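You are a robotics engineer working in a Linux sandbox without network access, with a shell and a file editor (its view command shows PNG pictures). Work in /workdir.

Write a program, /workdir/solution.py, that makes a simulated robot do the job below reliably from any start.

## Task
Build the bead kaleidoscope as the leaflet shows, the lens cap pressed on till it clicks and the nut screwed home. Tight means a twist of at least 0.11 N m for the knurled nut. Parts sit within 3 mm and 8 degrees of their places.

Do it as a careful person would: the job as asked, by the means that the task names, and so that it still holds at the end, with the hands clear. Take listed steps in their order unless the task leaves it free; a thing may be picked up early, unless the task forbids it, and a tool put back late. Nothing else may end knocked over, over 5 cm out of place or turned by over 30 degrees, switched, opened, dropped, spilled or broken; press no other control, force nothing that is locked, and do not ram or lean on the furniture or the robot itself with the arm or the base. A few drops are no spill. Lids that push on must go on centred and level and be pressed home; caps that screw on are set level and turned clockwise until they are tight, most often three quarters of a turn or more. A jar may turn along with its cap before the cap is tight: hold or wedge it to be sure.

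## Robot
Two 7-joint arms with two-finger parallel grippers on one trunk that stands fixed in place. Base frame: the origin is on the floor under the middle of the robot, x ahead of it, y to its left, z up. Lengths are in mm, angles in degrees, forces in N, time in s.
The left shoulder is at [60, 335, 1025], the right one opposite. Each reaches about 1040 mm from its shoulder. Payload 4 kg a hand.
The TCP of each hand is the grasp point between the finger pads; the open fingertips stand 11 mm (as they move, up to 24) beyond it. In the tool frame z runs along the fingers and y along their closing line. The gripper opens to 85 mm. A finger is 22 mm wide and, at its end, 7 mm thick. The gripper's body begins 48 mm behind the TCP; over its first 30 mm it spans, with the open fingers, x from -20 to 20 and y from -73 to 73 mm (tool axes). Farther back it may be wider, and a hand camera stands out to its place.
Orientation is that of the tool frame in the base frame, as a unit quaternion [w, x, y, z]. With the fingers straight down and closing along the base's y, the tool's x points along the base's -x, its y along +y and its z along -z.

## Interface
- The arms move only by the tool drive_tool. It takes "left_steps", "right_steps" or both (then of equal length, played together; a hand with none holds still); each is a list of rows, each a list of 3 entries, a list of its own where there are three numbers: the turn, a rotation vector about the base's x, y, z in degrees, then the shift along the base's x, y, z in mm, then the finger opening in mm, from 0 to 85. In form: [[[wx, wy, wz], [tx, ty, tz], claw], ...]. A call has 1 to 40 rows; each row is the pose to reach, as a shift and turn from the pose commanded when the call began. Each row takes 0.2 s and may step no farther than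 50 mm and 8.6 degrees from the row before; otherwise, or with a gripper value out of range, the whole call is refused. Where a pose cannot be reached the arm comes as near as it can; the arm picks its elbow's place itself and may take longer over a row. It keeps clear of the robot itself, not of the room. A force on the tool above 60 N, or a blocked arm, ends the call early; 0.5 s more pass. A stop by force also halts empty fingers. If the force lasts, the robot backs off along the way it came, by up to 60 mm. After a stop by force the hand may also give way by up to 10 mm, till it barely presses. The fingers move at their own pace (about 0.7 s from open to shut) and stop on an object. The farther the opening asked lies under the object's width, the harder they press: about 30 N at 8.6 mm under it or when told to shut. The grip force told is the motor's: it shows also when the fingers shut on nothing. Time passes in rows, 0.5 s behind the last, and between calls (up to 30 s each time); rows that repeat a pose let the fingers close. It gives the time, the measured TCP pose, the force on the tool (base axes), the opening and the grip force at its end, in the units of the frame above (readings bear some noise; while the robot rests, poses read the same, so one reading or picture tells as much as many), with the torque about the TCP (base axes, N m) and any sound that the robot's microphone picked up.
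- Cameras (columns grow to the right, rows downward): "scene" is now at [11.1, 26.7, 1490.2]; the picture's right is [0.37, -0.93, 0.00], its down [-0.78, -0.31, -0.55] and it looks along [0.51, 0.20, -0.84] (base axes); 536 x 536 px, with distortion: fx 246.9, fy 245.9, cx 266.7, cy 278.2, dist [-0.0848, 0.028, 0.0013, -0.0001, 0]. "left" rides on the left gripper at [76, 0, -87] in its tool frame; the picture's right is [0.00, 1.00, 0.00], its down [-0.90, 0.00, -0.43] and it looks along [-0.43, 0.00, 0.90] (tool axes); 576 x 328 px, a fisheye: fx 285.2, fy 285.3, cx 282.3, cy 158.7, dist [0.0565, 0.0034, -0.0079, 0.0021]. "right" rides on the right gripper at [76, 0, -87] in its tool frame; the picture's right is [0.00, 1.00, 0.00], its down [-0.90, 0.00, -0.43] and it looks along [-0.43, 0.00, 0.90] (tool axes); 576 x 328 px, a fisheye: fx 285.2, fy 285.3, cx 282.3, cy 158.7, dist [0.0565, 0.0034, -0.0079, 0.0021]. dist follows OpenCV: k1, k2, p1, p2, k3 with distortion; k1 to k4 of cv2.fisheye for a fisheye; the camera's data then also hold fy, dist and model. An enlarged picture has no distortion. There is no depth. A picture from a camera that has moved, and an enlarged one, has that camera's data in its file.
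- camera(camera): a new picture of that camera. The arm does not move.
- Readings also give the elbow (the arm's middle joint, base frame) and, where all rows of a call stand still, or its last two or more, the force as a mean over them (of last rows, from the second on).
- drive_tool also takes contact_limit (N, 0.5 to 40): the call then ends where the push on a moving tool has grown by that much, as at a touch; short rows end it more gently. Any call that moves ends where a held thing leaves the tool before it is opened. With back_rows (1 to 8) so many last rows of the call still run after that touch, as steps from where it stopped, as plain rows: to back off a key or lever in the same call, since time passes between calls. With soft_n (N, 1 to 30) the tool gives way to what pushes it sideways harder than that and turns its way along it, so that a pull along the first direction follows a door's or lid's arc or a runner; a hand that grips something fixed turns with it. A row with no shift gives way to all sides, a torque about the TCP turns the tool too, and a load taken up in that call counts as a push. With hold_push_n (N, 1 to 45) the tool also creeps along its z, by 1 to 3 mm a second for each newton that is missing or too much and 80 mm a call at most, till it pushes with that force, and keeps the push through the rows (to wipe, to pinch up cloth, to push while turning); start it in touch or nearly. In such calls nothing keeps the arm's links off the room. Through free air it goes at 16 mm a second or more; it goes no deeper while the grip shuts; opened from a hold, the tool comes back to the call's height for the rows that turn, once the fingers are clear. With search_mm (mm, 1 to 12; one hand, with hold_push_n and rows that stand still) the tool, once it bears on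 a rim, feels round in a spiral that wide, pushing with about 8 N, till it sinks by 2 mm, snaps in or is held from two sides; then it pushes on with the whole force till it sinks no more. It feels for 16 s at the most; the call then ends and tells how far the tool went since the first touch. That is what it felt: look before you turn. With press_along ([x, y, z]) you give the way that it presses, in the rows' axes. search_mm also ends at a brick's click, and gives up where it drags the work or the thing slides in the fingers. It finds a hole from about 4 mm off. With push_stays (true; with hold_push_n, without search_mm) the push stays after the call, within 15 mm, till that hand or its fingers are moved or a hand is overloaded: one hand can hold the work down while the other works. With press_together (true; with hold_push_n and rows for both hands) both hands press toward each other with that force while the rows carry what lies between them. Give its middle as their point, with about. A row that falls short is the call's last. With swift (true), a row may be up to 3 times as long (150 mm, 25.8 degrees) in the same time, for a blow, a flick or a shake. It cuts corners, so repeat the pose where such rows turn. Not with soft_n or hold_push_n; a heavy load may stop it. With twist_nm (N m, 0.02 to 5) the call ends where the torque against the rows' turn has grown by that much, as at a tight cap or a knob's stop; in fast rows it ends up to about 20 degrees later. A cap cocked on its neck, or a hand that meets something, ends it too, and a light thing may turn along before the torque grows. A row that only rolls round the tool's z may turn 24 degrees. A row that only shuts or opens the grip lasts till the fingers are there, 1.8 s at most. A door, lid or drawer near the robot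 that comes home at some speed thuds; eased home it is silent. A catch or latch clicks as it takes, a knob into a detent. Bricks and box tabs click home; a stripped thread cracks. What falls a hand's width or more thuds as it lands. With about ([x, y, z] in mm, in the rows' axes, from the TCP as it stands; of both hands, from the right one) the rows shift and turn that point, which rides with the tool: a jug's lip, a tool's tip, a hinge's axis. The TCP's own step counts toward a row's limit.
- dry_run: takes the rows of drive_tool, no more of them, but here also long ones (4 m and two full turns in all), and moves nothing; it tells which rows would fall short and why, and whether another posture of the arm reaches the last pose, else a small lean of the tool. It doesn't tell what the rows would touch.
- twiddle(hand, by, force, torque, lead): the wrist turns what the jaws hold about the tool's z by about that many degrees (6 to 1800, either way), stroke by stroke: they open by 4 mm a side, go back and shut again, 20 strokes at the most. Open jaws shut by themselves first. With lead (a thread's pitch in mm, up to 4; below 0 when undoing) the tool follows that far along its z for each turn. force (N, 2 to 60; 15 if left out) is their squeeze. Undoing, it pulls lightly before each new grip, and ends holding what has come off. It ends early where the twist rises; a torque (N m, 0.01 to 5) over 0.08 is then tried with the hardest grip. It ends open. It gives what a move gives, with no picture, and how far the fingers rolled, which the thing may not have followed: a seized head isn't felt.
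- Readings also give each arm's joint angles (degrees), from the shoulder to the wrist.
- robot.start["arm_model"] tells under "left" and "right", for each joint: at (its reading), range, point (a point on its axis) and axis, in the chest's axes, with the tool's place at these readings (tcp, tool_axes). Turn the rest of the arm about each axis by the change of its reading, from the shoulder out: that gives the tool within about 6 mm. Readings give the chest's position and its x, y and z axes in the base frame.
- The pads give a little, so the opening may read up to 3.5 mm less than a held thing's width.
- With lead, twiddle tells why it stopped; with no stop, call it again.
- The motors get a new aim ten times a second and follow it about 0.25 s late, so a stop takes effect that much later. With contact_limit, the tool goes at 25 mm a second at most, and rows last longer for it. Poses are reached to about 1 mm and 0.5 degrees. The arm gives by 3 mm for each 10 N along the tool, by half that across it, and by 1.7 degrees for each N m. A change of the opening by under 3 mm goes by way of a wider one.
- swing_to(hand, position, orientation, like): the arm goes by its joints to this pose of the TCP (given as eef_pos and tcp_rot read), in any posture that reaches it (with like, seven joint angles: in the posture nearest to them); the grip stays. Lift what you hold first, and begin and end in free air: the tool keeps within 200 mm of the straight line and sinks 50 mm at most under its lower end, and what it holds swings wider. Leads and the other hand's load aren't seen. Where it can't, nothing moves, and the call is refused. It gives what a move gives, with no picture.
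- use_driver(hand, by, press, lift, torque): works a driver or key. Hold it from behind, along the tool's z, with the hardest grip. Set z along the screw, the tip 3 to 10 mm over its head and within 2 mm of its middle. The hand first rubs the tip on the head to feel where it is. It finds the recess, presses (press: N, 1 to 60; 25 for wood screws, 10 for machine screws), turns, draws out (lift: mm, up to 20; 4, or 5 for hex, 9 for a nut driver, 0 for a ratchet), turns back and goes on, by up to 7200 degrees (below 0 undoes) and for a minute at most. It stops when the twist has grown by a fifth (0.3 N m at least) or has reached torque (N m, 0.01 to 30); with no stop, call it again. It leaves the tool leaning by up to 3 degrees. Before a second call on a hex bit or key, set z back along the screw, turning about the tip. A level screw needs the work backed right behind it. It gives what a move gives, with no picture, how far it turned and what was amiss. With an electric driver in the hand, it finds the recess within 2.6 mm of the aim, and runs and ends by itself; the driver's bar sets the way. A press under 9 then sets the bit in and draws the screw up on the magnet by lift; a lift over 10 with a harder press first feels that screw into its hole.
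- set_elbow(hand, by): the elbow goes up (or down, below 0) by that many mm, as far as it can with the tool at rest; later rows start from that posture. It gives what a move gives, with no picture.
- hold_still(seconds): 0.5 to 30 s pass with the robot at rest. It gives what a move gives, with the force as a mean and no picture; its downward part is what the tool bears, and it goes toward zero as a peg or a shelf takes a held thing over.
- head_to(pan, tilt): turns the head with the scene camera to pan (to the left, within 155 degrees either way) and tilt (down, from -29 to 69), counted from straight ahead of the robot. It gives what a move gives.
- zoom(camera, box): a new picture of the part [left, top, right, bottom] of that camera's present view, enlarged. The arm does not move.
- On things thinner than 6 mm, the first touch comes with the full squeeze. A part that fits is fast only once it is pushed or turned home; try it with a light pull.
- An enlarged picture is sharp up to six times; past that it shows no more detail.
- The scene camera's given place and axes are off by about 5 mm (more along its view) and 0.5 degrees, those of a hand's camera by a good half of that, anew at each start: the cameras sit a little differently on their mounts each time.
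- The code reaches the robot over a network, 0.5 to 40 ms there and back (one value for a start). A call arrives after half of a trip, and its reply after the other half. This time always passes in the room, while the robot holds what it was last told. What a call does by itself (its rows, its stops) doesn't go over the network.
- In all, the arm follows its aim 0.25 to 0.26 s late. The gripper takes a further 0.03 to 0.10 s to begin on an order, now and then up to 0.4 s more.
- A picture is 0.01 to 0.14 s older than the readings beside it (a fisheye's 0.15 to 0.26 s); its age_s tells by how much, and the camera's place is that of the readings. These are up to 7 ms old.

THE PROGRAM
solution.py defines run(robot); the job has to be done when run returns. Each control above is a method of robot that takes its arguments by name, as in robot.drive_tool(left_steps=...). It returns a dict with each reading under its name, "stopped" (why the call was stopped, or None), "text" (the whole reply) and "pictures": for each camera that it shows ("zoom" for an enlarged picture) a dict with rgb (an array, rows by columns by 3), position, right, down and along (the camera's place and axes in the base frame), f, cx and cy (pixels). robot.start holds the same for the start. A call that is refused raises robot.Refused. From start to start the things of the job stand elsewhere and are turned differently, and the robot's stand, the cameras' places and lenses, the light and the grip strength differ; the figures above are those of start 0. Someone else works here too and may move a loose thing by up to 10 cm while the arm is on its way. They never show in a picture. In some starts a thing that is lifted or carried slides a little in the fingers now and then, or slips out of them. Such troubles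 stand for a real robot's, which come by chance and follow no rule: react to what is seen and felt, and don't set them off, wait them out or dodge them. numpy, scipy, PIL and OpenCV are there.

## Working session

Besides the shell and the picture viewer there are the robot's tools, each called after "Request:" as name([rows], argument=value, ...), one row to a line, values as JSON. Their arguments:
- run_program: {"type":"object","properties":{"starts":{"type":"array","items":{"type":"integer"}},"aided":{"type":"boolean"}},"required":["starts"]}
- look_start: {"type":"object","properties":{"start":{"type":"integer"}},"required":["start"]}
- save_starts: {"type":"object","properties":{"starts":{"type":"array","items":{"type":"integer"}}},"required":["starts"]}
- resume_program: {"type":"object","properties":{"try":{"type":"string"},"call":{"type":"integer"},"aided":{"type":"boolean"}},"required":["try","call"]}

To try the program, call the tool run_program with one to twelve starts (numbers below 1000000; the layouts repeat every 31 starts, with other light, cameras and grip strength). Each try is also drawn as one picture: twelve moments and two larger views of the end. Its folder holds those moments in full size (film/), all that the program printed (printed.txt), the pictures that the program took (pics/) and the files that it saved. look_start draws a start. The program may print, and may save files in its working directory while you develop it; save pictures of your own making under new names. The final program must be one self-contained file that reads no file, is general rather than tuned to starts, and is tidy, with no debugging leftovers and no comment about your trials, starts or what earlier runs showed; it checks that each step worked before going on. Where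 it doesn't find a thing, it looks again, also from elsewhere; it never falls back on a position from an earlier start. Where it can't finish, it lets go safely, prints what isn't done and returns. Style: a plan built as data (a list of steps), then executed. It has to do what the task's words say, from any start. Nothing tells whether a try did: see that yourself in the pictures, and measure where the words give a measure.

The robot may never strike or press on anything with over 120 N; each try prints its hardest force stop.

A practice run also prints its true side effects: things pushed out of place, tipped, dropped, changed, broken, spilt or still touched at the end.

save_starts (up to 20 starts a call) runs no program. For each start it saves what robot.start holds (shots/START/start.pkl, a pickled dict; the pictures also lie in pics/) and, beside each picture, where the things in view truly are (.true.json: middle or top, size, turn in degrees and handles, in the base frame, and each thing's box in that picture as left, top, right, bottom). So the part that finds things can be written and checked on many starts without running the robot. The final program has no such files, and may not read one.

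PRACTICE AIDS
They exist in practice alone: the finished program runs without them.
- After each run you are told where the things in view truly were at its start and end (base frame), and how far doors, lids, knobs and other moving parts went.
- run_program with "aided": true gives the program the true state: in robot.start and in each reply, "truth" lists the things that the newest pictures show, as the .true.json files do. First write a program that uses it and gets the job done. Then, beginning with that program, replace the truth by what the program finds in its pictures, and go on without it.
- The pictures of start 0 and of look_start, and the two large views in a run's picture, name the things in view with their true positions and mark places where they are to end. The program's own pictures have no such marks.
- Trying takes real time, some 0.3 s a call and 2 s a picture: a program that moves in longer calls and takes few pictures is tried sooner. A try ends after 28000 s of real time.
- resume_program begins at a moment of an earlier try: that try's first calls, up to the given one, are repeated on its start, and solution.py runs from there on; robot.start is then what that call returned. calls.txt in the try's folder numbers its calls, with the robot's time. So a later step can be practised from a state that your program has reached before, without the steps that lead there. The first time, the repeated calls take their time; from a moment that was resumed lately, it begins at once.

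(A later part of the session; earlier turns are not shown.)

View /workdir/runs/012_start0/film.png

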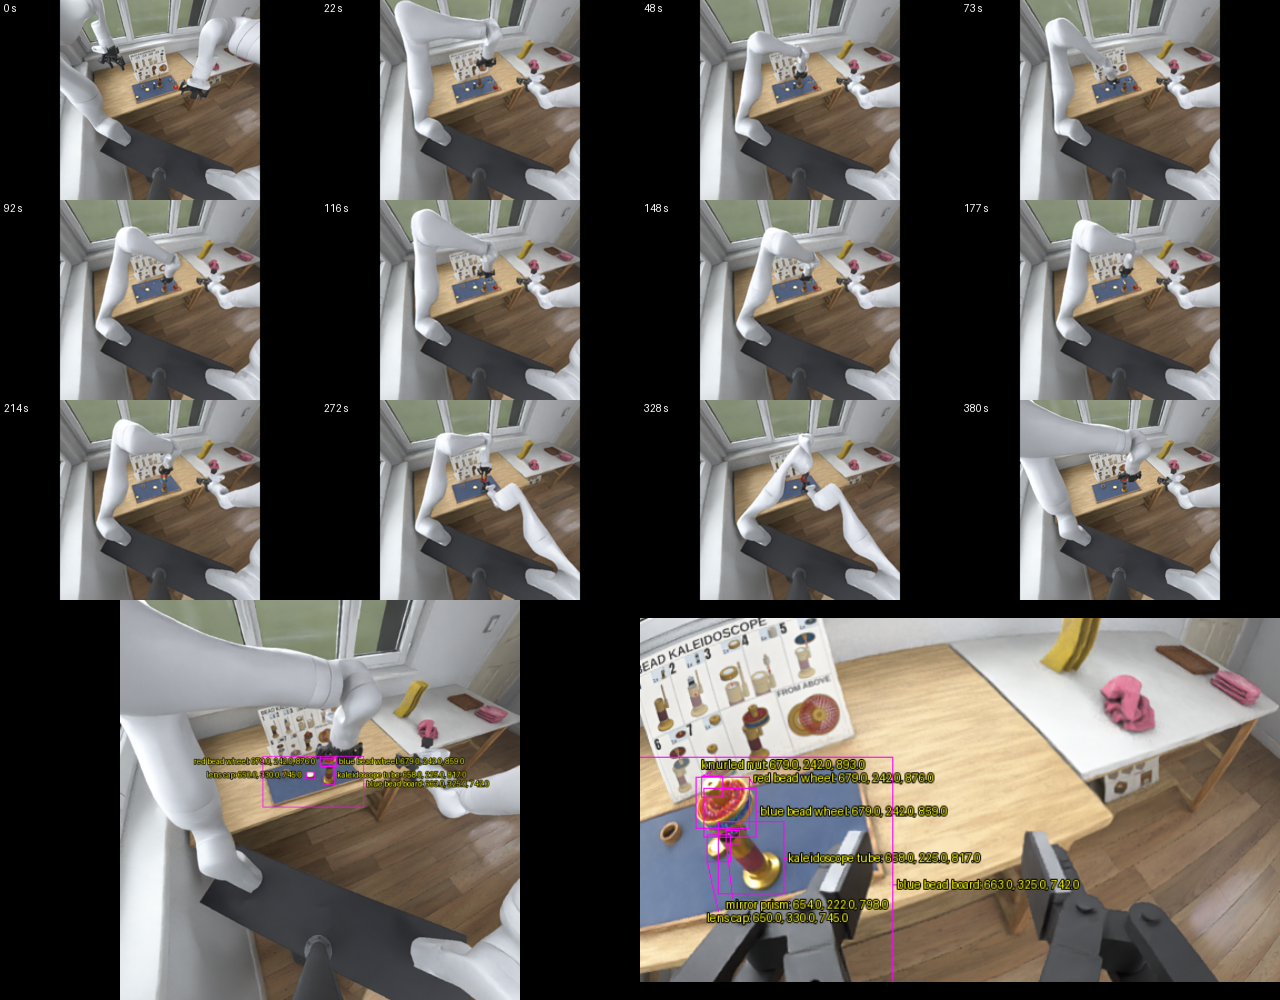

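```bash
cd /workdir/runs/012_start0; cut -c1-200 trace.txt | sed -n '131,260p' | grep -v "^ *[0-9]* *[0-9]* *[0-9]* view" | awk '{print}' | sed 's/       \././' | cut -c1-185 | tail -85
```

```text
110   212  515 load [-9.9  0.2 32.7] moved [-0.6  0.2  0.2] [639.9 212.  910. ] 57 ('err', array([-0.1,  0. ,  0. ]), '', 'tilt', 0)
110   212  515 seat [680.2 241.6 740. ] match 0.57 [657.3 224.4 740. ] 37 ('err', array([-0.2,  1.6,  1. ]), -3, 'tilt', 0)
111   214  517. l 5 [676.2, 239.0, 940.6] F [-0.5, 0.8, -0.4] Tz -0.03 w 17.8 j [ 20  38   4  78  23  52 -68]  
112   215  520. l 2 ('conta', 4) [676.3, 238.4, 936.3] F [0.7, 0.1, -0.5] Tz 0.02 w 17.8 j [ 20  38   4  78  23  52 -68]  
113   220  527. l 24 ('conta', 3.0) [676.0, 238.9, 902.2] F [0.1, -0.3, 0.3] Tz -0.03 w 17.8 j [ 21  40   5  81  24  47 -70] stopped in row 24 (left hand): the force on the tool changed
113   220  527 lowered True height 128.4 (array([680., 242., 868.]), -83.0, 0) (array([657.6, 223.8, 739. ]), 40.0, 0)
114   221  528. l 2 [676.0, 238.9, 902.1] F [-0.1, -0.8, -0.2] Tz -0.01 w 29.9 j [ 21  40   5  81  24  47 -70]  
115   222  529. l 3 [675.0, 239.1, 945.1] F [-0.4, -0.1, 0.1] Tz -0.04 w 29.9 j [ 21  37   4  78  23  53 -67]  
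116   223  530. l 2 [674.9, 239.0, 944.6] F [1.1, -0.6, 0.3] Tz 0.02 w 29.9 j [ 21  37   4  78  23  52 -67]  
117   225  531. l 4 [631.1, 214.2, 949.3] F [0.7, 0.5, 0.3] Tz 0.01 w 85.3 j [ 22  30   1  90  26  44 -62]  
118   225  541 ##    seat red wheel [ 0.2 -0.2 -1.6] 0.9292096
118   225  541 SEATED red wheel True [657.4 224.3 740. ] 38 ('err', array([-0.1,  0.4,  1. ]), -2, 'tilt', 0) (array([680., 242., 868.]), -83.0, 0)
118   225  541 ## Done: put the red wheel on the axle
119   228  543. l 12 [393.1, 377.7, 1047.7] F [0.4, -0.8, 1.2] Tz -0.01 w 85.3 j [ 18  -7   7 119  26  56 -67]  
120   228  554 noted ('knurle', array([459, 442, 740]))
121   233  557. l 20 [459.3, 441.9, 929.5] F [0.2, 0.2, 0.1] Tz 0.0 w 42.4 j [ -8  22  11 103  -5  56  70]  
122   240  561. l 6 ('conta', 6) [459.2, 441.8, 794.2] F [0.3, 0.3, 0.2] Tz -0.03 w 42.4 j [-11  35   7 112  -8  33  73]  
123   240  570 close knurled nut [458.  441.8 740. ] 0 ('err', array([-0. , -0.2,  1. ]), '', 'tilt', 0)
124   240  571. l 2 [458.4, 441.4, 787.4] F [0.0, 0.6, -0.1] Tz 0.0 w 42.4 j [-11  36   7 112  -8  32  73]  
125   243  575. l 8 ('conta', 4) [458.5, 440.1, 765.2] F [0.1, 0.4, 0.8] Tz -0.03 w 42.4 j [-11  39   6 113  -8  28  73]  
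126   244  577. l 2 [458.1, 441.1, 765.4] F [-1.2, -0.3, -0.9] Tz -0.02 w 26.4 j [-11  39   6 113  -8  28  73]  
127   245  579. l 4 [458.8, 439.9, 776.5] F [0.0, 0.0, 0.1] Tz -0.02 w 26.4 j [-10  38   8 113 -10  30  74]  
127   245  579 TOOK knurled nut Grasp(grip=Grip(pitch=0, low=2, cost=-8), yaw=np.float64(310.0), opening=42) [-0.6  0.  25.4]
128   247  581. l 7 [459.0, 442.8, 944.2] F [-0.1, -0.7, 0.1] Tz 0.01 w 26.4 j [ -8  20  10 102  -4  58  70]  
129   252  587. l 19 [662.5, 228.3, 936.6] F [-0.2, 0.1, -0.3] Tz -0.01 w 26.4 j [ 21  48  28  57 -20  80 -36]  
130   252  598 load [-1.  -0.2 26. ] moved [-0.4 -0.2  0.5] [661.6 227.9 910.6] 88 ('err', array([-0.4,  0.9,  0.6]), '', 'tilt', 1)
130   252  598 seat [680.5 243.  740. ] match 0.64 [657.9 223.6 740. ] 41 ('err', array([0.3, 0.8, 1. ]), 1, 'tilt', 0)
131   255  601. r 11 [551.9, 123.2, 907.3] F [0.5, 0.2, -0.2] Tz 0.0 w 62.4 j [ 62  47  28 120  10 -54 -25]  
132   256  606. r 6 [604.2, 173.8, 816.1] F [0.7, -0.3, 0.4] Tz 0.0 w 62.4 j [ 60  63  26 104   6 -52 -27]  
133   260  610. r 4 ('conta', 5) [651.5, 218.6, 790.5] F [-0.3, 0.1, 0.9] Tz 0.02 w 62.4 j [ 57  69  25  89   6 -44 -28]  
134   261  613. r 2 [651.7, 218.3, 790.8] F [0.7, -0.7, 0.5] Tz -0.1 w 34.5 j [ 58  69  25  89   6 -44 -28]  
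135   262  615. l 2 [662.8, 227.4, 937.9] F [0.2, 0.0, -0.9] Tz -0.01 w 26.4 j [ 22  48  28  57 -21  80 -38]  
136   262  626 load [-0.7 -0.1 25.7] moved [ 0.3  0.  -0.2] [662.1 227.1 912.2] 90 ('err', array([0.1, 1.1, 1.2]), '', 'tilt', 1)
136   262  626 seat [679.5 242.5 740. ] match 0.63 [658.3 223.3 740. ] 42 ('err', array([ 0.7, -0.5,  1. ]), 2, 'tilt', 0)
137   264  630. l 3 [679.2, 242.4, 932.5] F [0.0, 0.3, -0.3] Tz 0.0 w 26.4 j [ 19  50  28  53 -21  81 -37]  
138   264  632. l 2 ('conta', 4) [680.3, 242.5, 928.9] F [0.9, 0.3, -0.8] Tz -0.02 w 26.4 j [ 19  50  28  53 -21  81 -37]  
139   267  638. l 14 ('conta', 3.0) [680.1, 242.6, 917.8] F [-0.4, 0.7, 0.7] Tz 0.02 w 26.4 j [ 19  51  28  54 -21  79 -37] stopped in row 10 (left hand): the force on the tool changed 
139   267  638 lowered True height 152.1 (array([679., 242., 892.]), -155.0, 0) (array([657.6, 223.8, 739. ]), 40.0, 0)
140   272  652. l 24 ('twist', 0.08) [678.9, 241.8, 917.2] F [-2.0, -1.4, 0.0] Tz 0.01 w 26.4 j [  2  50 -14  53  11  78 135]  
141   273  655. l 2 [679.3, 241.7, 917.1] F [0.4, -0.6, 0.4] Tz 0.02 w 40.4 j [  2  50 -14  54  11  77 134]  
142   279  665. l 13 [678.5, 241.1, 917.3] F [0.8, -0.2, 0.5] Tz -0.01 w 40.4 j [  29   58   59   55  -47   88 -126]  
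143   280  667. l 2 [678.8, 241.8, 917.7] F [0.2, 0.9, 1.6] Tz -0.02 w 26.4 j [  29   58   59   55  -47   88 -126]  
144   285  681. l 13 ('twist', 0.08) [678.8, 241.6, 916.9] F [0.2, -0.6, 2.1] Tz 0.04 w 26.4 j [-11  59 -56  53  45  85 118]  
145   286  683. l 2 [678.8, 241.7, 915.9] F [0.8, 0.0, 0.1] Tz -0.02 w 40.6 j [-11  59 -56  53  45  85 118]  
146   291  694. l 13 [678.9, 241.5, 916.4] F [0.1, -1.0, 0.0] Tz -0.03 w 40.6 j [  29   57   57   55  -44   86 -127]  
147   292  697. l 2 [679.0, 241.6, 916.2] F [0.5, 0.0, -0.2] Tz 0.0 w 26.4 j [  29   57   56   55  -44   86 -127]  
148   297  712. l 13 ('twist', 0.08) [679.0, 241.8, 915.4] F [-0.6, -0.4, -0.1] Tz 0.01 w 26.4 j [-11  60 -58  53  47  86 118]  
149   298  714. l 2 [679.1, 241.8, 915.5] F [-1.1, 0.6, 0.1] Tz 0.0 w 40.7 j [-11  60 -58  53  47  86 118]  
150   303  723. l 13 [678.9, 241.0, 915.6] F [-0.4, 0.6, -0.4] Tz 0.03 w 40.7 j [  31   60   66   55  -52   90 -124]  
151   304  726. l 2 [679.1, 241.4, 915.5] F [2.3, 1.7, 0.3] Tz -0.02 w 26.2 j [  31   60   66   55  -52   90 -124]  
152   309  741. l 13 ('twist', 0.08) [678.8, 241.9, 914.8] F [2.2, 1.3, -0.5] Tz 0.03 w 26.2 j [-12  61 -61  54  50  87 116]  
153   310  746. l 2 [678.6, 241.7, 915.0] F [0.0, -0.5, -0.3] Tz -0.01 w 40.8 j [-12  61 -61  53  50  87 116]  
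154   316  757. l 13 [678.7, 241.8, 914.5] F [-0.3, 0.7, 0.0] Tz -0.04 w 40.8 j [  30   59   64   55  -51   89 -124]  
155   317  761. l 2 [678.5, 242.2, 914.4] F [0.7, -0.8, 0.3] Tz 0.02 w 26.4 j [  30   59   64   55  -51   89 -124]  
156   322  777. l 13 ('twist', 0.08) [679.5, 242.1, 913.7] F [-2.5, -0.5, -0.4] Tz 0.01 w 26.4 j [-11  59 -56  53  45  85 118]  
157   323  778. l 2 [679.5, 241.9, 914.2] F [-0.6, -0.1, 0.9] Tz -0.01 w 40.0 j [-11  59 -56  53  45  85 118]  
158   328  788. l 13 [679.4, 240.7, 914.0] F [0.1, 0.2, 0.3] Tz 0.05 w 40.0 j [  29   57   57   55  -45   86 -127]  
159   330  793. l 2 [679.0, 241.8, 913.6] F [-0.4, 0.5, -0.6] Tz 0.03 w 26.3 j [  29   57   56   56  -45   86 -127]  
160   334  810. l 13 ('twist', 0.08) [679.1, 241.9, 913.0] F [0.5, -1.0, -0.6] Tz 0.01 w 26.1 j [-11  59 -56  54  45  85 118]  
161   336  812. l 2 [679.1, 241.8, 913.1] F [-0.9, 0.4, -0.1] Tz -0.01 w 39.9 j [-11  59 -56  54  45  85 118]  
162   340  825. l 13 [679.4, 241.9, 913.6] F [0.5, 0.3, 0.5] Tz 0.02 w 39.9 j [  29   58   59   55  -46   87 -126]  
163   342  829. l 2 [679.3, 242.0, 913.2] F [-0.7, -1.0, 0.3] Tz 0.01 w 25.9 j [  29   58   58   55  -46   87 -126]  
164   347  845. l 13 ('twist', 0.08) [679.1, 242.1, 912.4] F [0.1, 0.0, 1.2] Tz 0.0 w 25.9 j [-13  62 -63  54  52  87 115]  
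165   348  850. l 2 [678.2, 241.6, 912.4] F [1.0, 0.3, -0.9] Tz -0.02 w 39.6 j [-13  62 -63  54  52  87 115]  
166   353  861. l 13 [679.1, 241.5, 913.1] F [-0.4, -0.7, 0.1] Tz 0.01 w 39.6 j [  29   58   59   55  -46   87 -126]  
167   354  863. l 2 [678.5, 242.5, 912.7] F [0.0, 0.0, -0.4] Tz 0.06 w 25.5 j [  29   58   58   56  -46   87 -126]  
168   358  877. l 13 ('twist', 0.08) [678.6, 241.7, 912.2] F [0.5, 0.0, 1.1] Tz -0.14 w 25.2 j [ -3  52 -28  55  22  77  53] stopped in row 11 (left hand): the torque grew by the amount
169   359  880. l 2 [678.7, 241.6, 912.1] F [0.3, -0.2, 0.3] Tz 0.15 w 25.2 j [ -3  52 -28  54  22  77  55]  
170   360  883. l 1 [678.7, 241.6, 912.1] F [1.0, -0.8, -0.4] Tz 0.19 w 25.2 j [ -3  52 -28  54  22  77  55]  
171   361  885. l 1 [678.7, 241.6, 912.1] F [0.6, -0.1, -0.4] Tz 0.14 w 25.2 j [ -3  52 -28  54  22  77  55]  
172   361  887. l 1 [678.7, 241.6, 912.1] F [-0.3, -0.5, 0.0] Tz 0.19 w 25.2 j [ -3  52 -28  54  22  77  55]  
172   361  887 twist 0.17333333333333334
173   362  890. l 2 [678.7, 241.5, 912.1] F [0.1, 0.0, -0.1] Tz 0.0 w 37.5 j [ -3  52 -28  54  22  77  55]  
174   364  892. r 2 [651.4, 218.4, 790.8] F [0.6, -0.2, 0.8] Tz 0.0 w 61.9 j [ 58  69  25  89   6 -44 -27]  
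175   366  893. r 7 [604.2, 174.5, 817.7] F [0.6, 0.3, 0.4] Tz -0.01 w 61.9 j [ 59  62  25 104   5 -52 -25]  
176   367  896. r 6 [549.5, 123.8, 908.2] F [-0.2, -0.9, 0.0] Tz 0.04 w 61.9 j [ 62  47  27 120   9 -54 -24]  
177   370  899. r 11 [633.4, -90.2, 1025.8] F [1.2, 0.3, -0.4] Tz -0.01 w 61.9 j [ 50  27  36 126  19 -39 -26]  
178   371  900. l 3 [678.0, 242.2, 943.0] F [0.4, -0.9, 0.5] Tz -0.02 w 37.5 j [ -3  51 -28  51  22  82  56]  
179   372  901. l 2 [678.0, 242.3, 942.5] F [0.5, -0.7, -0.5] Tz -0.01 w 37.5 j [ -3  51 -28  51  22  82  56]  
180   377  905. l 22 [631.4, 215.0, 948.9] F [-0.3, -0.3, 0.0] Tz -0.01 w 85.1 j [ 26  30   8  91  20  43 -59]  
181   377  918 ##    seat knurled nut [-0.3  0.1  1. ] 0.6950349
181   377  918 SEATED knurled nut True [656.8 224.3 740. ] 38 ('err', array([0.2, 0.5, 1. ]), -2, 'tilt', 0) (array([679., 242., 886.]), -145.0, 0)
181   377  918 ## Done: screw the knurled nut home
182   380  920. l 8 [491.6, 147.9, 1049.2] F [0.2, 0.4, 0.2] Tz 0.0 w 85.1 j [ 42  13   6  97  24  60 -72]  
182   380  920 ## Done: take both hands away
```

```bash
cd /workdir/runs/012_start1; sed 's/       \././' trace.txt | awk '$1>=55 && $1<=125' | cut -c1-200
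```

```text
 55   114  290. l 2 [721.9, 395.6, 764.0] F [-0.4, -0.6, 0.3] Tz -0.01 w 40.6 j [  6  53  11  85  10  21 -40]  
 56   115  292. l 4 [721.8, 394.9, 774.8] F [-1.1, 0.0, 0.6] Tz 0.01 w 40.6 j [  6  52  11  85  10  22 -40]  
 56   115  292 TOOK lens cap Grasp(grip=Grip(pitch=25, low=2, cost=0), yaw=np.float64(390.0), opening=57) [-7.4 -0.  26. ]
 57   117  294. l 7 [721.6, 394.5, 943.4] F [-0.2, 0.2, -0.4] Tz -0.03 w 40.6 j [  5  38   9  76   9  44 -34]  
 58   119  300. l 9 [518.1, 314.9, 934.9] F [-0.4, 0.5, 0.1] Tz 0.0 w 40.3 j [-14  15 -16 119   2  22   6]  
 59   119  309 view 12 line_up
 59   119  309 load [-6.3  0.3 27.2] moved [1.2 0.3 1.2] [523.7 313.7 907.5] -39 ('err', array([-0.3, -0.3,  1.5]), '', 'tilt', 2)
 59   119  309 seat [565.6 308.7 737.3] match 0.84 [565.6 308.7 737.3] -9 ('err', array([-0.6, -0.6, -1.7]), 0, 'tilt', 0)
 60   121  312. l 5 [560.4, 309.5, 931.8] F [-0.6, -0.8, -0.8] Tz -0.06 w 40.3 j [-11  20 -14 112   4  24   4]  
 61   124  316. l 4 ('conta', 4) [559.9, 310.3, 869.4] F [1.4, -0.7, -0.6] Tz -0.04 w 40.3 j [ -8  27 -11 117   6  12   2]  
 62   126  322. l 12 ('conta', 3.0) [560.6, 310.1, 865.8] F [0.7, 0.9, 0.4] Tz -0.02 w 40.3 j [ -8  27 -10 117   6  12   2] stopped in row 5 (left hand): the force on the tool changed by as much as wa
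 63   128  327. l 9 ('conta', 3.0) [560.5, 310.6, 859.6] F [1.4, 0.2, 0.1] Tz -0.01 w 40.3 j [ -8  28 -10 117   6  11   2] stopped in row 6 (left hand): the force on the tool changed by as much as was
 63   128  327 lowered True height 94.9 (array([566., 310., 831.]), -112.0, 2) (array([566.2, 309.3, 739. ]), -9.0, 0)
 64   132  337. l 21 ('conta', 20) [560.9, 310.0, 856.2] F [-2.4, 2.4, 13.5] Tz 0.08 w 40.3 j [ -7  28 -10 118   7   9   2]  snap
 65   133  341. l 2 [561.0, 310.1, 855.8] F [-1.7, 2.9, 11.4] Tz 0.05 w 40.3 j [ -7  28 -10 118   7   9   2]  
 66   135  345. l 2 [560.9, 310.1, 855.8] F [0.8, -0.1, 0.2] Tz -0.01 w 53.0 j [ -7  28 -10 118   7   9   2]  
 67   137  346. l 4 [560.1, 310.4, 931.3] F [0.1, -0.1, -0.5] Tz 0.0 w 53.0 j [-12  20 -14 112   4  24   4]  
 68   138  347. l 2 [560.0, 310.3, 931.0] F [-0.1, 0.3, -0.8] Tz 0.01 w 53.0 j [-12  20 -14 112   4  24   4]  
 68   138  347 ## press the lens cap on till it clicks: the left hand did not get through (out of reach)
 69   140  349. l 12 [444.2, 406.2, 1047.0] F [-0.3, -0.3, -0.2] Tz 0.02 w 85.1 j [  6   0   3 112  24  52 -60]  
 70   140  362 view 13 overlook
 70   140  363 noted ('knurle', array([676, 460, 737]))
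 71   144  366. l 6 [538.2, 298.6, 1046.4] F [0.3, -0.1, 0.1] Tz 0.0 w 85.1 j [ 14  13  -3  97  26  57 -66]  
 72   144  375 view 14 overlook
 72   144  377 noted ('tube', array([566, 307, 737])) ('blue w', array([656, 216, 737])) ('knurle', array([675, 460, 737])) ('spacer', array([773, 336, 737]))
 73   147  379. l 6 [640.1, 202.0, 1046.5] F [0.3, -0.6, -0.2] Tz -0.02 w 85.1 j [ 19  28  -6  76  25  62 -59]  
 74   147  391 view 15 overlook
 74   147  392 noted ('blue w', array([657, 216, 737])) ('red wh', array([765, 121, 737])) ('spacer', array([774, 335, 737]))
 75   150  394. l 6 [737.8, 122.0, 1046.0] F [0.6, -0.3, 1.0] Tz 0.01 w 85.1 j [ 23  46  -6  44  24  75 -51]  
 76   150  404 view 16 overlook
 76   150  405 noted ('blue w', array([656, 217, 737])) ('red wh', array([764, 122, 737]))
 77   152  406. l 5 [694.4, 32.1, 1046.9] F [0.4, -0.4, 0.0] Tz 0.0 w 85.1 j [ 30  44  -7  47  25  73 -53]  
 78   152  413 view 17 overlook
 78   152  414 noted ('red wh', array([764, 122, 737]))
 79   155  416. l 7 [569.8, 124.4, 1045.2] F [-0.2, -0.3, -0.6] Tz 0.01 w 85.1 j [ 27  22  -8  85  27  60 -63]  
 80   155  424 view 18 overlook
 80   155  425 noted ('blue w', array([656, 217, 737])) ('red wh', array([763, 123, 737])) ('spacer', array([772, 336, 737]))
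 81   158  426. l 7 [461.8, 225.2, 1047.4] F [-0.3, 0.1, 0.1] Tz -0.02 w 85.1 j [ 25   5  -6 107  26  56 -70]  
 82   158  435 view 19 overlook
 82   158  436 noted ('tube', array([566, 308, 737])) ('blue w', array([656, 216, 737])) ('lens c', array([584, 329, 737]))
 83   160  437. l 4 [508.4, 277.6, 1047.0] F [-0.4, -0.3, 0.4] Tz 0.03 w 85.1 j [ 19  10  -1 102  25  56 -67]  
 84   160  445 view 20 overlook
 84   160  446 noted ('tube', array([566, 307, 737]))
 85   164  448. l 7 [444.2, 406.9, 1046.5] F [0.3, -0.6, 0.0] Tz 0.02 w 85.1 j [  9   0   6 113  24  52 -60]  
 86   164  456 view 21 overlook
 86   164  457 noted ('knurle', array([676, 460, 737]))
 87   167  460. l 6 [538.6, 299.3, 1046.1] F [-0.3, -0.3, -0.2] Tz 0.0 w 85.1 j [ 17  13   0  97  24  56 -65]  
 88   167  471 view 22 overlook
 88   167  472 noted ('tube', array([566, 307, 737])) ('blue w', array([657, 215, 737])) ('knurle', array([676, 459, 737])) ('spacer', array([774, 335, 737]))
 89   170  474. l 6 [640.1, 202.3, 1046.6] F [0.3, 0.6, -0.1] Tz 0.02 w 85.1 j [ 20  28  -3  76  23  62 -58]  
 90   170  482 view 23 overlook
 90   170  483 noted ('blue w', array([656, 216, 737])) ('red wh', array([764, 121, 737])) ('spacer', array([773, 336, 737]))
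 91   172  485. l 6 [738.0, 122.3, 1045.5] F [0.1, 0.3, -1.2] Tz -0.01 w 85.1 j [ 24  45  -4  44  22  74 -51]  
 92   172  493 view 24 overlook
 92   172  494 noted ('blue w', array([656, 217, 737])) ('red wh', array([764, 122, 737]))
 93   175  496. l 5 [694.2, 31.9, 1046.4] F [0.3, -0.3, -0.8] Tz -0.03 w 85.1 j [ 31  44  -5  47  23  73 -52]  
 94   175  504 view 25 overlook
 94   175  505 noted ('red wh', array([763, 122, 737]))
 95   178  507. l 7 [569.4, 124.4, 1046.4] F [0.6, 0.0, 0.4] Tz 0.01 w 85.1 j [ 31  22  -3  85  25  59 -62]  
 96   178  517 view 26 overlook
 96   178  518 noted ('blue w', array([655, 217, 737])) ('red wh', array([762, 122, 737])) ('spacer', array([771, 336, 737]))
 97   181  520. l 7 [461.6, 225.4, 1047.4] F [-0.8, -0.1, 0.8] Tz -0.03 w 85.1 j [ 29   5  -1 107  26  56 -69]  
 98   181  528 view 27 overlook
 98   181  529 noted ('tube', array([566, 309, 737])) ('blue w', array([656, 217, 737])) ('lens c', array([585, 331, 737]))
 99   184  532. l 4 [508.6, 278.3, 1046.7] F [-0.3, -0.5, -0.8] Tz 0.02 w 85.1 j [ 24   9   4 102  24  56 -66]  
100   184  539 view 28 overlook
100   184  541 noted ('tube', array([567, 307, 737])) ('blue w', array([657, 216, 737]))
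101   187  543. l 7 [443.6, 406.6, 1045.9] F [-0.2, 0.9, 0.4] Tz -0.01 w 85.1 j [ 14   0  11 113  24  52 -60]  
102   187  551 view 29 overlook
102   187  552 noted ('knurle', array([676, 460, 737]))
103   190  555. l 6 [538.4, 299.6, 1046.4] F [-0.3, -0.2, 0.0] Tz 0.04 w 85.1 j [ 21  13   5  97  23  56 -63]  
104   190  564 view 30 overlook
104   190  565 noted ('tube', array([566, 307, 737])) ('blue w', array([657, 215, 737])) ('knurle', array([676, 459, 737])) ('spacer', array([774, 335, 737]))
105   193  567. l 6 [640.0, 202.6, 1046.2] F [0.2, -0.1, 0.9] Tz 0.0 w 85.1 j [ 23  27   2  76  21  61 -56]  
106   193  575 view 31 overlook
106   193  576 noted ('blue w', array([658, 217, 737])) ('red wh', array([764, 121, 737])) ('spacer', array([773, 336, 737]))
107   196  578. l 6 [737.8, 121.8, 1046.9] F [-0.3, 0.1, 0.5] Tz 0.0 w 85.1 j [ 25  45   0  44  19  74 -49]  
108   196  587 view 32 overlook
108   196  587 noted ('blue w', array([657, 218, 737])) ('red wh', array([764, 121, 737]))
109   198  590. l 5 [694.7, 32.1, 1046.7] F [0.6, -0.3, 0.5] Tz -0.02 w 85.1 j [ 32  44  -3  47  22  73 -51]  
110   198  598 view 33 overlook
110   198  599 noted ('red wh', array([763, 121, 737]))
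111   201  601. l 7 [568.9, 125.1, 1047.4] F [-0.5, -0.4, 0.5] Tz -0.05 w 85.1 j [ 32  21  -1  85  23  59 -60]  
112   201  611 view 34 overlook
112   201  612 noted ('blue w', array([656, 216, 737])) ('red wh', array([763, 122, 737])) ('spacer', array([772, 336, 737]))
113   204  614. l 7 [461.7, 224.6, 1046.8] F [-0.3, -0.2, -0.7] Tz -0.01 w 85.1 j [ 31   5   1 107  25  56 -69]  
114   204  623 view 35 overlook
114   204  624 noted ('tube', array([566, 309, 737])) ('blue w', array([657, 217, 737])) ('lens c', array([585, 330, 737]))
114   204  624 ## press the lens cap on till it clicks: the lens cap is nowhere to be seen
115   207  626. l 2 [462.1, 224.8, 1046.7] F [-0.4, -0.5, 0.6] Tz 0.0 w 85.1 j [ 31   5   1 107  25  56 -69]  
116   208  626. l 2 [462.1, 224.8, 1046.7] F [0.3, -0.4, 0.1] Tz -0.03 w 85.1 j [ 31   5   1 107  25  56 -69]  
117   208  627. l 2 [462.1, 224.8, 1046.7] F [-0.4, -0.1, -0.4] Tz 0.01 w 85.1 j [ 31   5   1 107  25  56 -69]  
118   210  629. l 6 [545.5, 283.5, 946.3] F [1.0, 0.3, 0.2] Tz -0.01 w 85.1 j [ 22  20   7 108  28  38 -68]  
119   210  638 view 36 is_seated
119   210  638 ##    seat lens cap [0.1 0.1 1.1] 0.9085702
119   210  638 SEATED lens cap True [565.5 308.5 737.3] -9 ('err', array([-0.7, -0.7, -1.7]), 0, 'tilt', 0) (array([566., 309., 830.]), -113.0, 0)
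119   210  638 ## Done: press the lens cap on till it clicks
120   213  640. l 8 [697.0, 281.6, 1046.7] F [-0.7, 0.7, 0.6] Tz 0.01 w 85.1 j [ 16  33   4  66  18  64 -52]  
121   213  651 view 37 overlook
121   213  651 noted ('spacer', array([773, 336, 737]))
122   216  653. l 8 [768.9, 335.0, 930.6] F [0.7, 0.2, -0.2] Tz 0.0 w 28.7 j [ -7  44 -12  69  13  43  -8]  
123   222  657. l 6 ('conta', 6) [768.5, 333.9, 791.8] F [0.0, 0.1, 0.3] Tz 0.04 w 28.7 j [ -5  54  -8  76  15  26 -11]  
124   222  666 view 38 look_closely
124   222  666 close spacer collar [772.9 337.8 737.3] 0 ('err', array([-1.1, -0.2, -1.7]), '', 'tilt', 0)
125   223  667. l 2 [768.4, 335.9, 785.7] F [-0.2, 0.2, -0.5] Tz 0.02 w 28.7 j [ -5  54  -8  77  15  25 -10]  
```

```bash
cd /workdir/runs/012_start1; head -c 600 calls.txt; echo; grep -E "^ *(66|67|68|69)\b" calls.txt | cut -c1-700; sed 's/       \././' trace.txt | awk '$1>=160 && $1<=206' | cut -c1-200
```

```text
1 7.9 s swing_to
2 8.8 s drive_tool
3 13.9 s swing_to
4 14.8 s drive_tool
5 15.8 s drive_tool
6 15.8 s zoom
7 17.7 s drive_tool
8 17.7 s zoom
9 19.5 s drive_tool
10 19.5 s zoom
11 21.3 s drive_tool
12 21.3 s zoom
13 33.4 s drive_tool
14 33.4 s zoom
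15 38.4 s drive_tool
16 39.3 s drive_tool
17 39.3 s zoom
18 40.5 s drive_tool
19 46.6 s drive_tool
20 48.0 s drive_tool
21 49.3 s drive_tool
22 50.2 s drive_tool
23 53.2 s drive_tool
24 54.1 s drive_tool
25 56.9 s drive_tool
26 58.0 s drive_tool
27 59.6 s drive_tool
28 62.5 s drive_tool
29 62.5 s zoom
30 66.8 s drive_tool
31 70.5 s drive_tool
32 70.
66 135.4 s drive_tool
67 136.7 s drive_tool
68 137.6 s drive_tool
69 140.5 s drive_tool
160   280  849. l 7 [409.6, 570.1, 1046.0] F [-0.3, -0.7, 0.1] Tz 0.04 w 85.2 j [ 58  -8  81 113  24  46 -33]  
161   280  859 view 50 overlook
161   280  860 noted
162   283  862. l 8 [551.6, 427.5, 1046.5] F [-0.3, -0.3, -0.3] Tz -0.01 w 85.2 j [129 -25 111  97  50  66 -76]  
163   283  870 view 51 overlook
163   283  871 noted ('knurle', array([677, 459, 737]))
164   287  873. l 7 [662.7, 315.3, 1046.5] F [0.2, -0.4, 0.3] Tz -0.01 w 85.2 j [156 -40 118  75  59  78 -78]  
165   287  881 view 52 overlook
165   287  882 noted ('blue w', array([657, 216, 737])) ('knurle', array([676, 461, 737]))
166   290  885. l 7 [768.2, 214.4, 1045.8] F [0.2, -0.2, -0.3] Tz -0.03 w 85.2 j [176 -62  95  43  90  97 -65]  
166   290  885 ## put the spacer collar on the axle: the left hand did not get through (out of reach)
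167   291  885. l 2 [767.8, 214.5, 1046.2] F [0.3, -0.5, -0.6] Tz -0.02 w 85.2 j [175 -62  95  43  90  97 -65]  
168   292  886. l 2 [767.8, 214.5, 1046.1] F [-0.5, -0.2, 0.1] Tz -0.02 w 85.2 j [175 -62  95  43  90  97 -65]  
169   293  887. l 2 [767.8, 214.5, 1046.1] F [0.2, 0.5, -0.2] Tz 0.02 w 85.2 j [175 -62  95  43  90  97 -65]  
170   296  889. l 11 [521.5, 297.3, 946.7] F [0.4, -0.7, 0.9] Tz 0.02 w 85.2 j [ 143  -57   83  114   80   92 -112]  
171   296  900 view 53 is_seated
171   296  900 ##    seat spacer collar [-1.6 -2.6  3.2] 0.79636425
171   296  900 SEATED spacer collar False [565.1 307.5 737.3] 123 ('err', array([-1.1, -1.9, -1.7]), 133, 'tilt', 0) (array([594., 304., 837.]), 60.0, 0)
172   298  902. l 7 [443.1, 408.3, 1047.1] F [0.2, -0.6, -0.1] Tz -0.01 w 85.2 j [ 117  -47   64  114   65   98 -105]  
173   298  913 view 54 overlook
173   298  914 noted ('knurle', array([676, 460, 737]))
174   301  917. l 6 [537.7, 299.8, 1047.3] F [-0.1, -0.1, -0.4] Tz -0.03 w 85.2 j [ 142  -47   80   99   71   96 -101]  
175   301  927 view 55 overlook
175   301  929 noted ('tube', array([566, 307, 737])) ('blue w', array([657, 216, 737])) ('knurle', array([676, 460, 737]))
176   304  931. l 6 [638.2, 202.6, 1046.5] F [-0.6, -0.5, 0.8] Tz -0.05 w 85.2 j [162 -53  91  78  79  96 -87]  
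177   304  942 view 56 overlook
177   304  943 noted ('blue w', array([659, 215, 737])) ('red wh', array([765, 121, 737]))
178   306  944. l 6 [709.0, 146.7, 1046.9] F [1.2, -0.4, 0.2] Tz 0.01 w 85.2 j [176 -59  93  57  87  98 -74]  
178   306  944 ## put the spacer collar on the axle: the left hand did not get through (out of reach)
179   307  946. l 2 [708.9, 146.7, 1046.9] F [0.0, 0.1, -0.6] Tz 0.01 w 85.2 j [175 -59  93  58  87  98 -75]  
180   308  947. l 2 [708.9, 146.7, 1046.9] F [0.3, 0.4, -0.5] Tz -0.01 w 85.2 j [175 -59  93  58  87  98 -75]  
181   309  947. l 2 [708.9, 146.7, 1046.9] F [0.0, 0.5, -0.8] Tz 0.06 w 85.2 j [175 -59  93  58  87  98 -75]  
182   312  950. l 10 [543.2, 284.1, 946.7] F [0.0, 0.7, -0.1] Tz -0.05 w 85.2 j [ 146  -58   84  111   82   91 -109]  
183   312  962 view 57 is_seated
183   312  962 ##    seat spacer collar [-0.7 -0.1  3.9] 0.6350253
183   312  962 SEATED spacer collar True [565.8 307.8 737.3] -10 ('err', array([-0.4, -1.5, -1.7]), 0, 'tilt', 0) (array([594., 304., 837.]), 60.0, 0)
183   312  962 ## Done: put the spacer collar on the axle
184   314  964. l 7 [573.6, 178.9, 1046.2] F [0.5, -1.3, -0.9] Tz 0.04 w 85.2 j [161 -52  84  90  77  98 -95]  
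185   314  974 view 58 overlook
185   314  975 noted ('blue w', array([656, 216, 737])) ('red wh', array([764, 120, 737]))
186   317  977. l 8 [649.9, 217.6, 931.2] F [-0.3, 0.3, 0.2] Tz 0.02 w 34.3 j [148 -70  82  96  90  81 -57]  
187   323  981. l 6 ('conta', 6) [650.0, 216.9, 794.0] F [-0.6, 0.2, 0.4] Tz 0.02 w 34.3 j [148 -82  93 103 105  74 -65]  
188   323  991 view 59 look_closely
188   323  991 close blue wheel [656.  218.4 737.3] 0 ('err', array([-1. ,  0.4, -1.7]), '', 'tilt', 0)
189   324  992. l 2 [650.6, 219.7, 788.3] F [-0.1, -0.3, -0.7] Tz -0.02 w 34.3 j [148 -82  93 103 106  73 -65]  
190   326  993. l 6 ('conta', 4) [649.8, 218.8, 771.2] F [-0.3, 0.2, -0.8] Tz -0.02 w 34.3 j [148 -84  95 104 108  72 -66]  
191   327  995. l 2 [649.8, 218.8, 771.3] F [0.0, 0.3, 0.2] Tz 0.0 w 19.0 j [148 -84  95 104 108  72 -66]  
192   328  997. l 4 [649.6, 218.8, 781.8] F [-0.2, -0.3, -0.1] Tz -0.03 w 19.0 j [148 -82  94 104 106  73 -66]  
192   328  997 TOOK blue wheel Grasp(grip=Grip(pitch=25, low=8, cost=0), yaw=np.float64(350.0), opening=34) [-8.8  0.  33.4]
193   330 1002. l 7 [649.5, 219.5, 949.9] F [-0.1, -0.2, -0.3] Tz 0.02 w 19.0 j [148 -68  81  95  88  82 -56]  
194   332 1004. l 7 [539.6, 313.0, 940.8] F [-0.6, 0.6, -0.6] Tz 0.02 w 19.0 j [128 -68  72 117  83  82 -59]  
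195   332 1014 view 60 line_up
195   332 1014 load [-7.7  0.1 32.3] moved [ 1.1  0.1 -1.2] [546.1 311.6 908.3] 0 ('err', array([ 0.1, -0.4,  0.3]), '', 'tilt', 0)
195   332 1015 seat None match 0.33 [565.8 307.8 737.3] -10 ('err', array([-0.4, -1.5, -1.7]), 0, 'tilt', 0)
196   335 1019. l 10 [486.6, 259.2, 1046.7] F [0.4, 0.0, -0.2] Tz 0.07 w 19.0 j [ 143  -43   76  106   66   94 -105]  
197   335 1029 view 61 overlook
197   335 1030 noted ('tube', array([566, 308, 737]))
198   338 1035. l 10 [538.8, 312.5, 940.7] F [0.0, -0.7, 0.6] Tz -0.01 w 19.0 j [128 -68  72 118  84  82 -61]  
199   338 1045 view 62 line_up
199   338 1046 load [-7.7  0.1 32.3] moved [-0. -0.  0.] [545.6 311.2 908.3] 0 ('err', array([-0.4,  0.2,  0.3]), '', 'tilt', 1)
199   338 1046 seat None match 0.22 [566.4 307.7 737.3] -10 ('err', array([ 0.2, -1.6, -1.7]), 0, 'tilt', 0)
200   341 1048. l 10 [487.8, 260.3, 1046.3] F [0.1, -0.1, -0.6] Tz 0.01 w 19.0 j [ 143  -43   76  106   66   94 -106]  
201   341 1058 view 63 overlook
201   341 1059 noted ('tube', array([566, 308, 737]))
202   345 1063. l 10 [539.0, 313.1, 940.7] F [0.0, 1.5, -0.7] Tz 0.0 w 19.0 j [127 -68  71 118  84  82 -60]  
203   345 1073 view 64 line_up
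203   345 1073 load [-8.   0.1 32.2] moved [-0.2  0.  -0. ] [545.7 311.6 908.2] 0 ('err', array([-0.3, -0.4,  0.2]), '', 'tilt', 1)
203   345 1073 seat None match 0.22 [566.3 307.7 737.3] -10 ('err', array([ 0.2, -1.6, -1.7]), 0, 'tilt', 0)
204   348 1077. l 10 [486.9, 259.6, 1046.8] F [0.2, 0.0, -0.2] Tz -0.02 w 19.0 j [ 143  -43   76  106   66   94 -106]  
205   348 1091 view 65 overlook
205   348 1092 noted ('tube', array([566, 308, 737]))
205   348 1092 ## put the blue wheel on the axle: the tube cannot be made out from close by
206   350 1094. l 2 [486.9, 259.6, 1046.6] F [0.2, 0.7, -0.3] Tz 0.01 w 19.0 j [ 143  -43   76  106   66   94 -106]  
```

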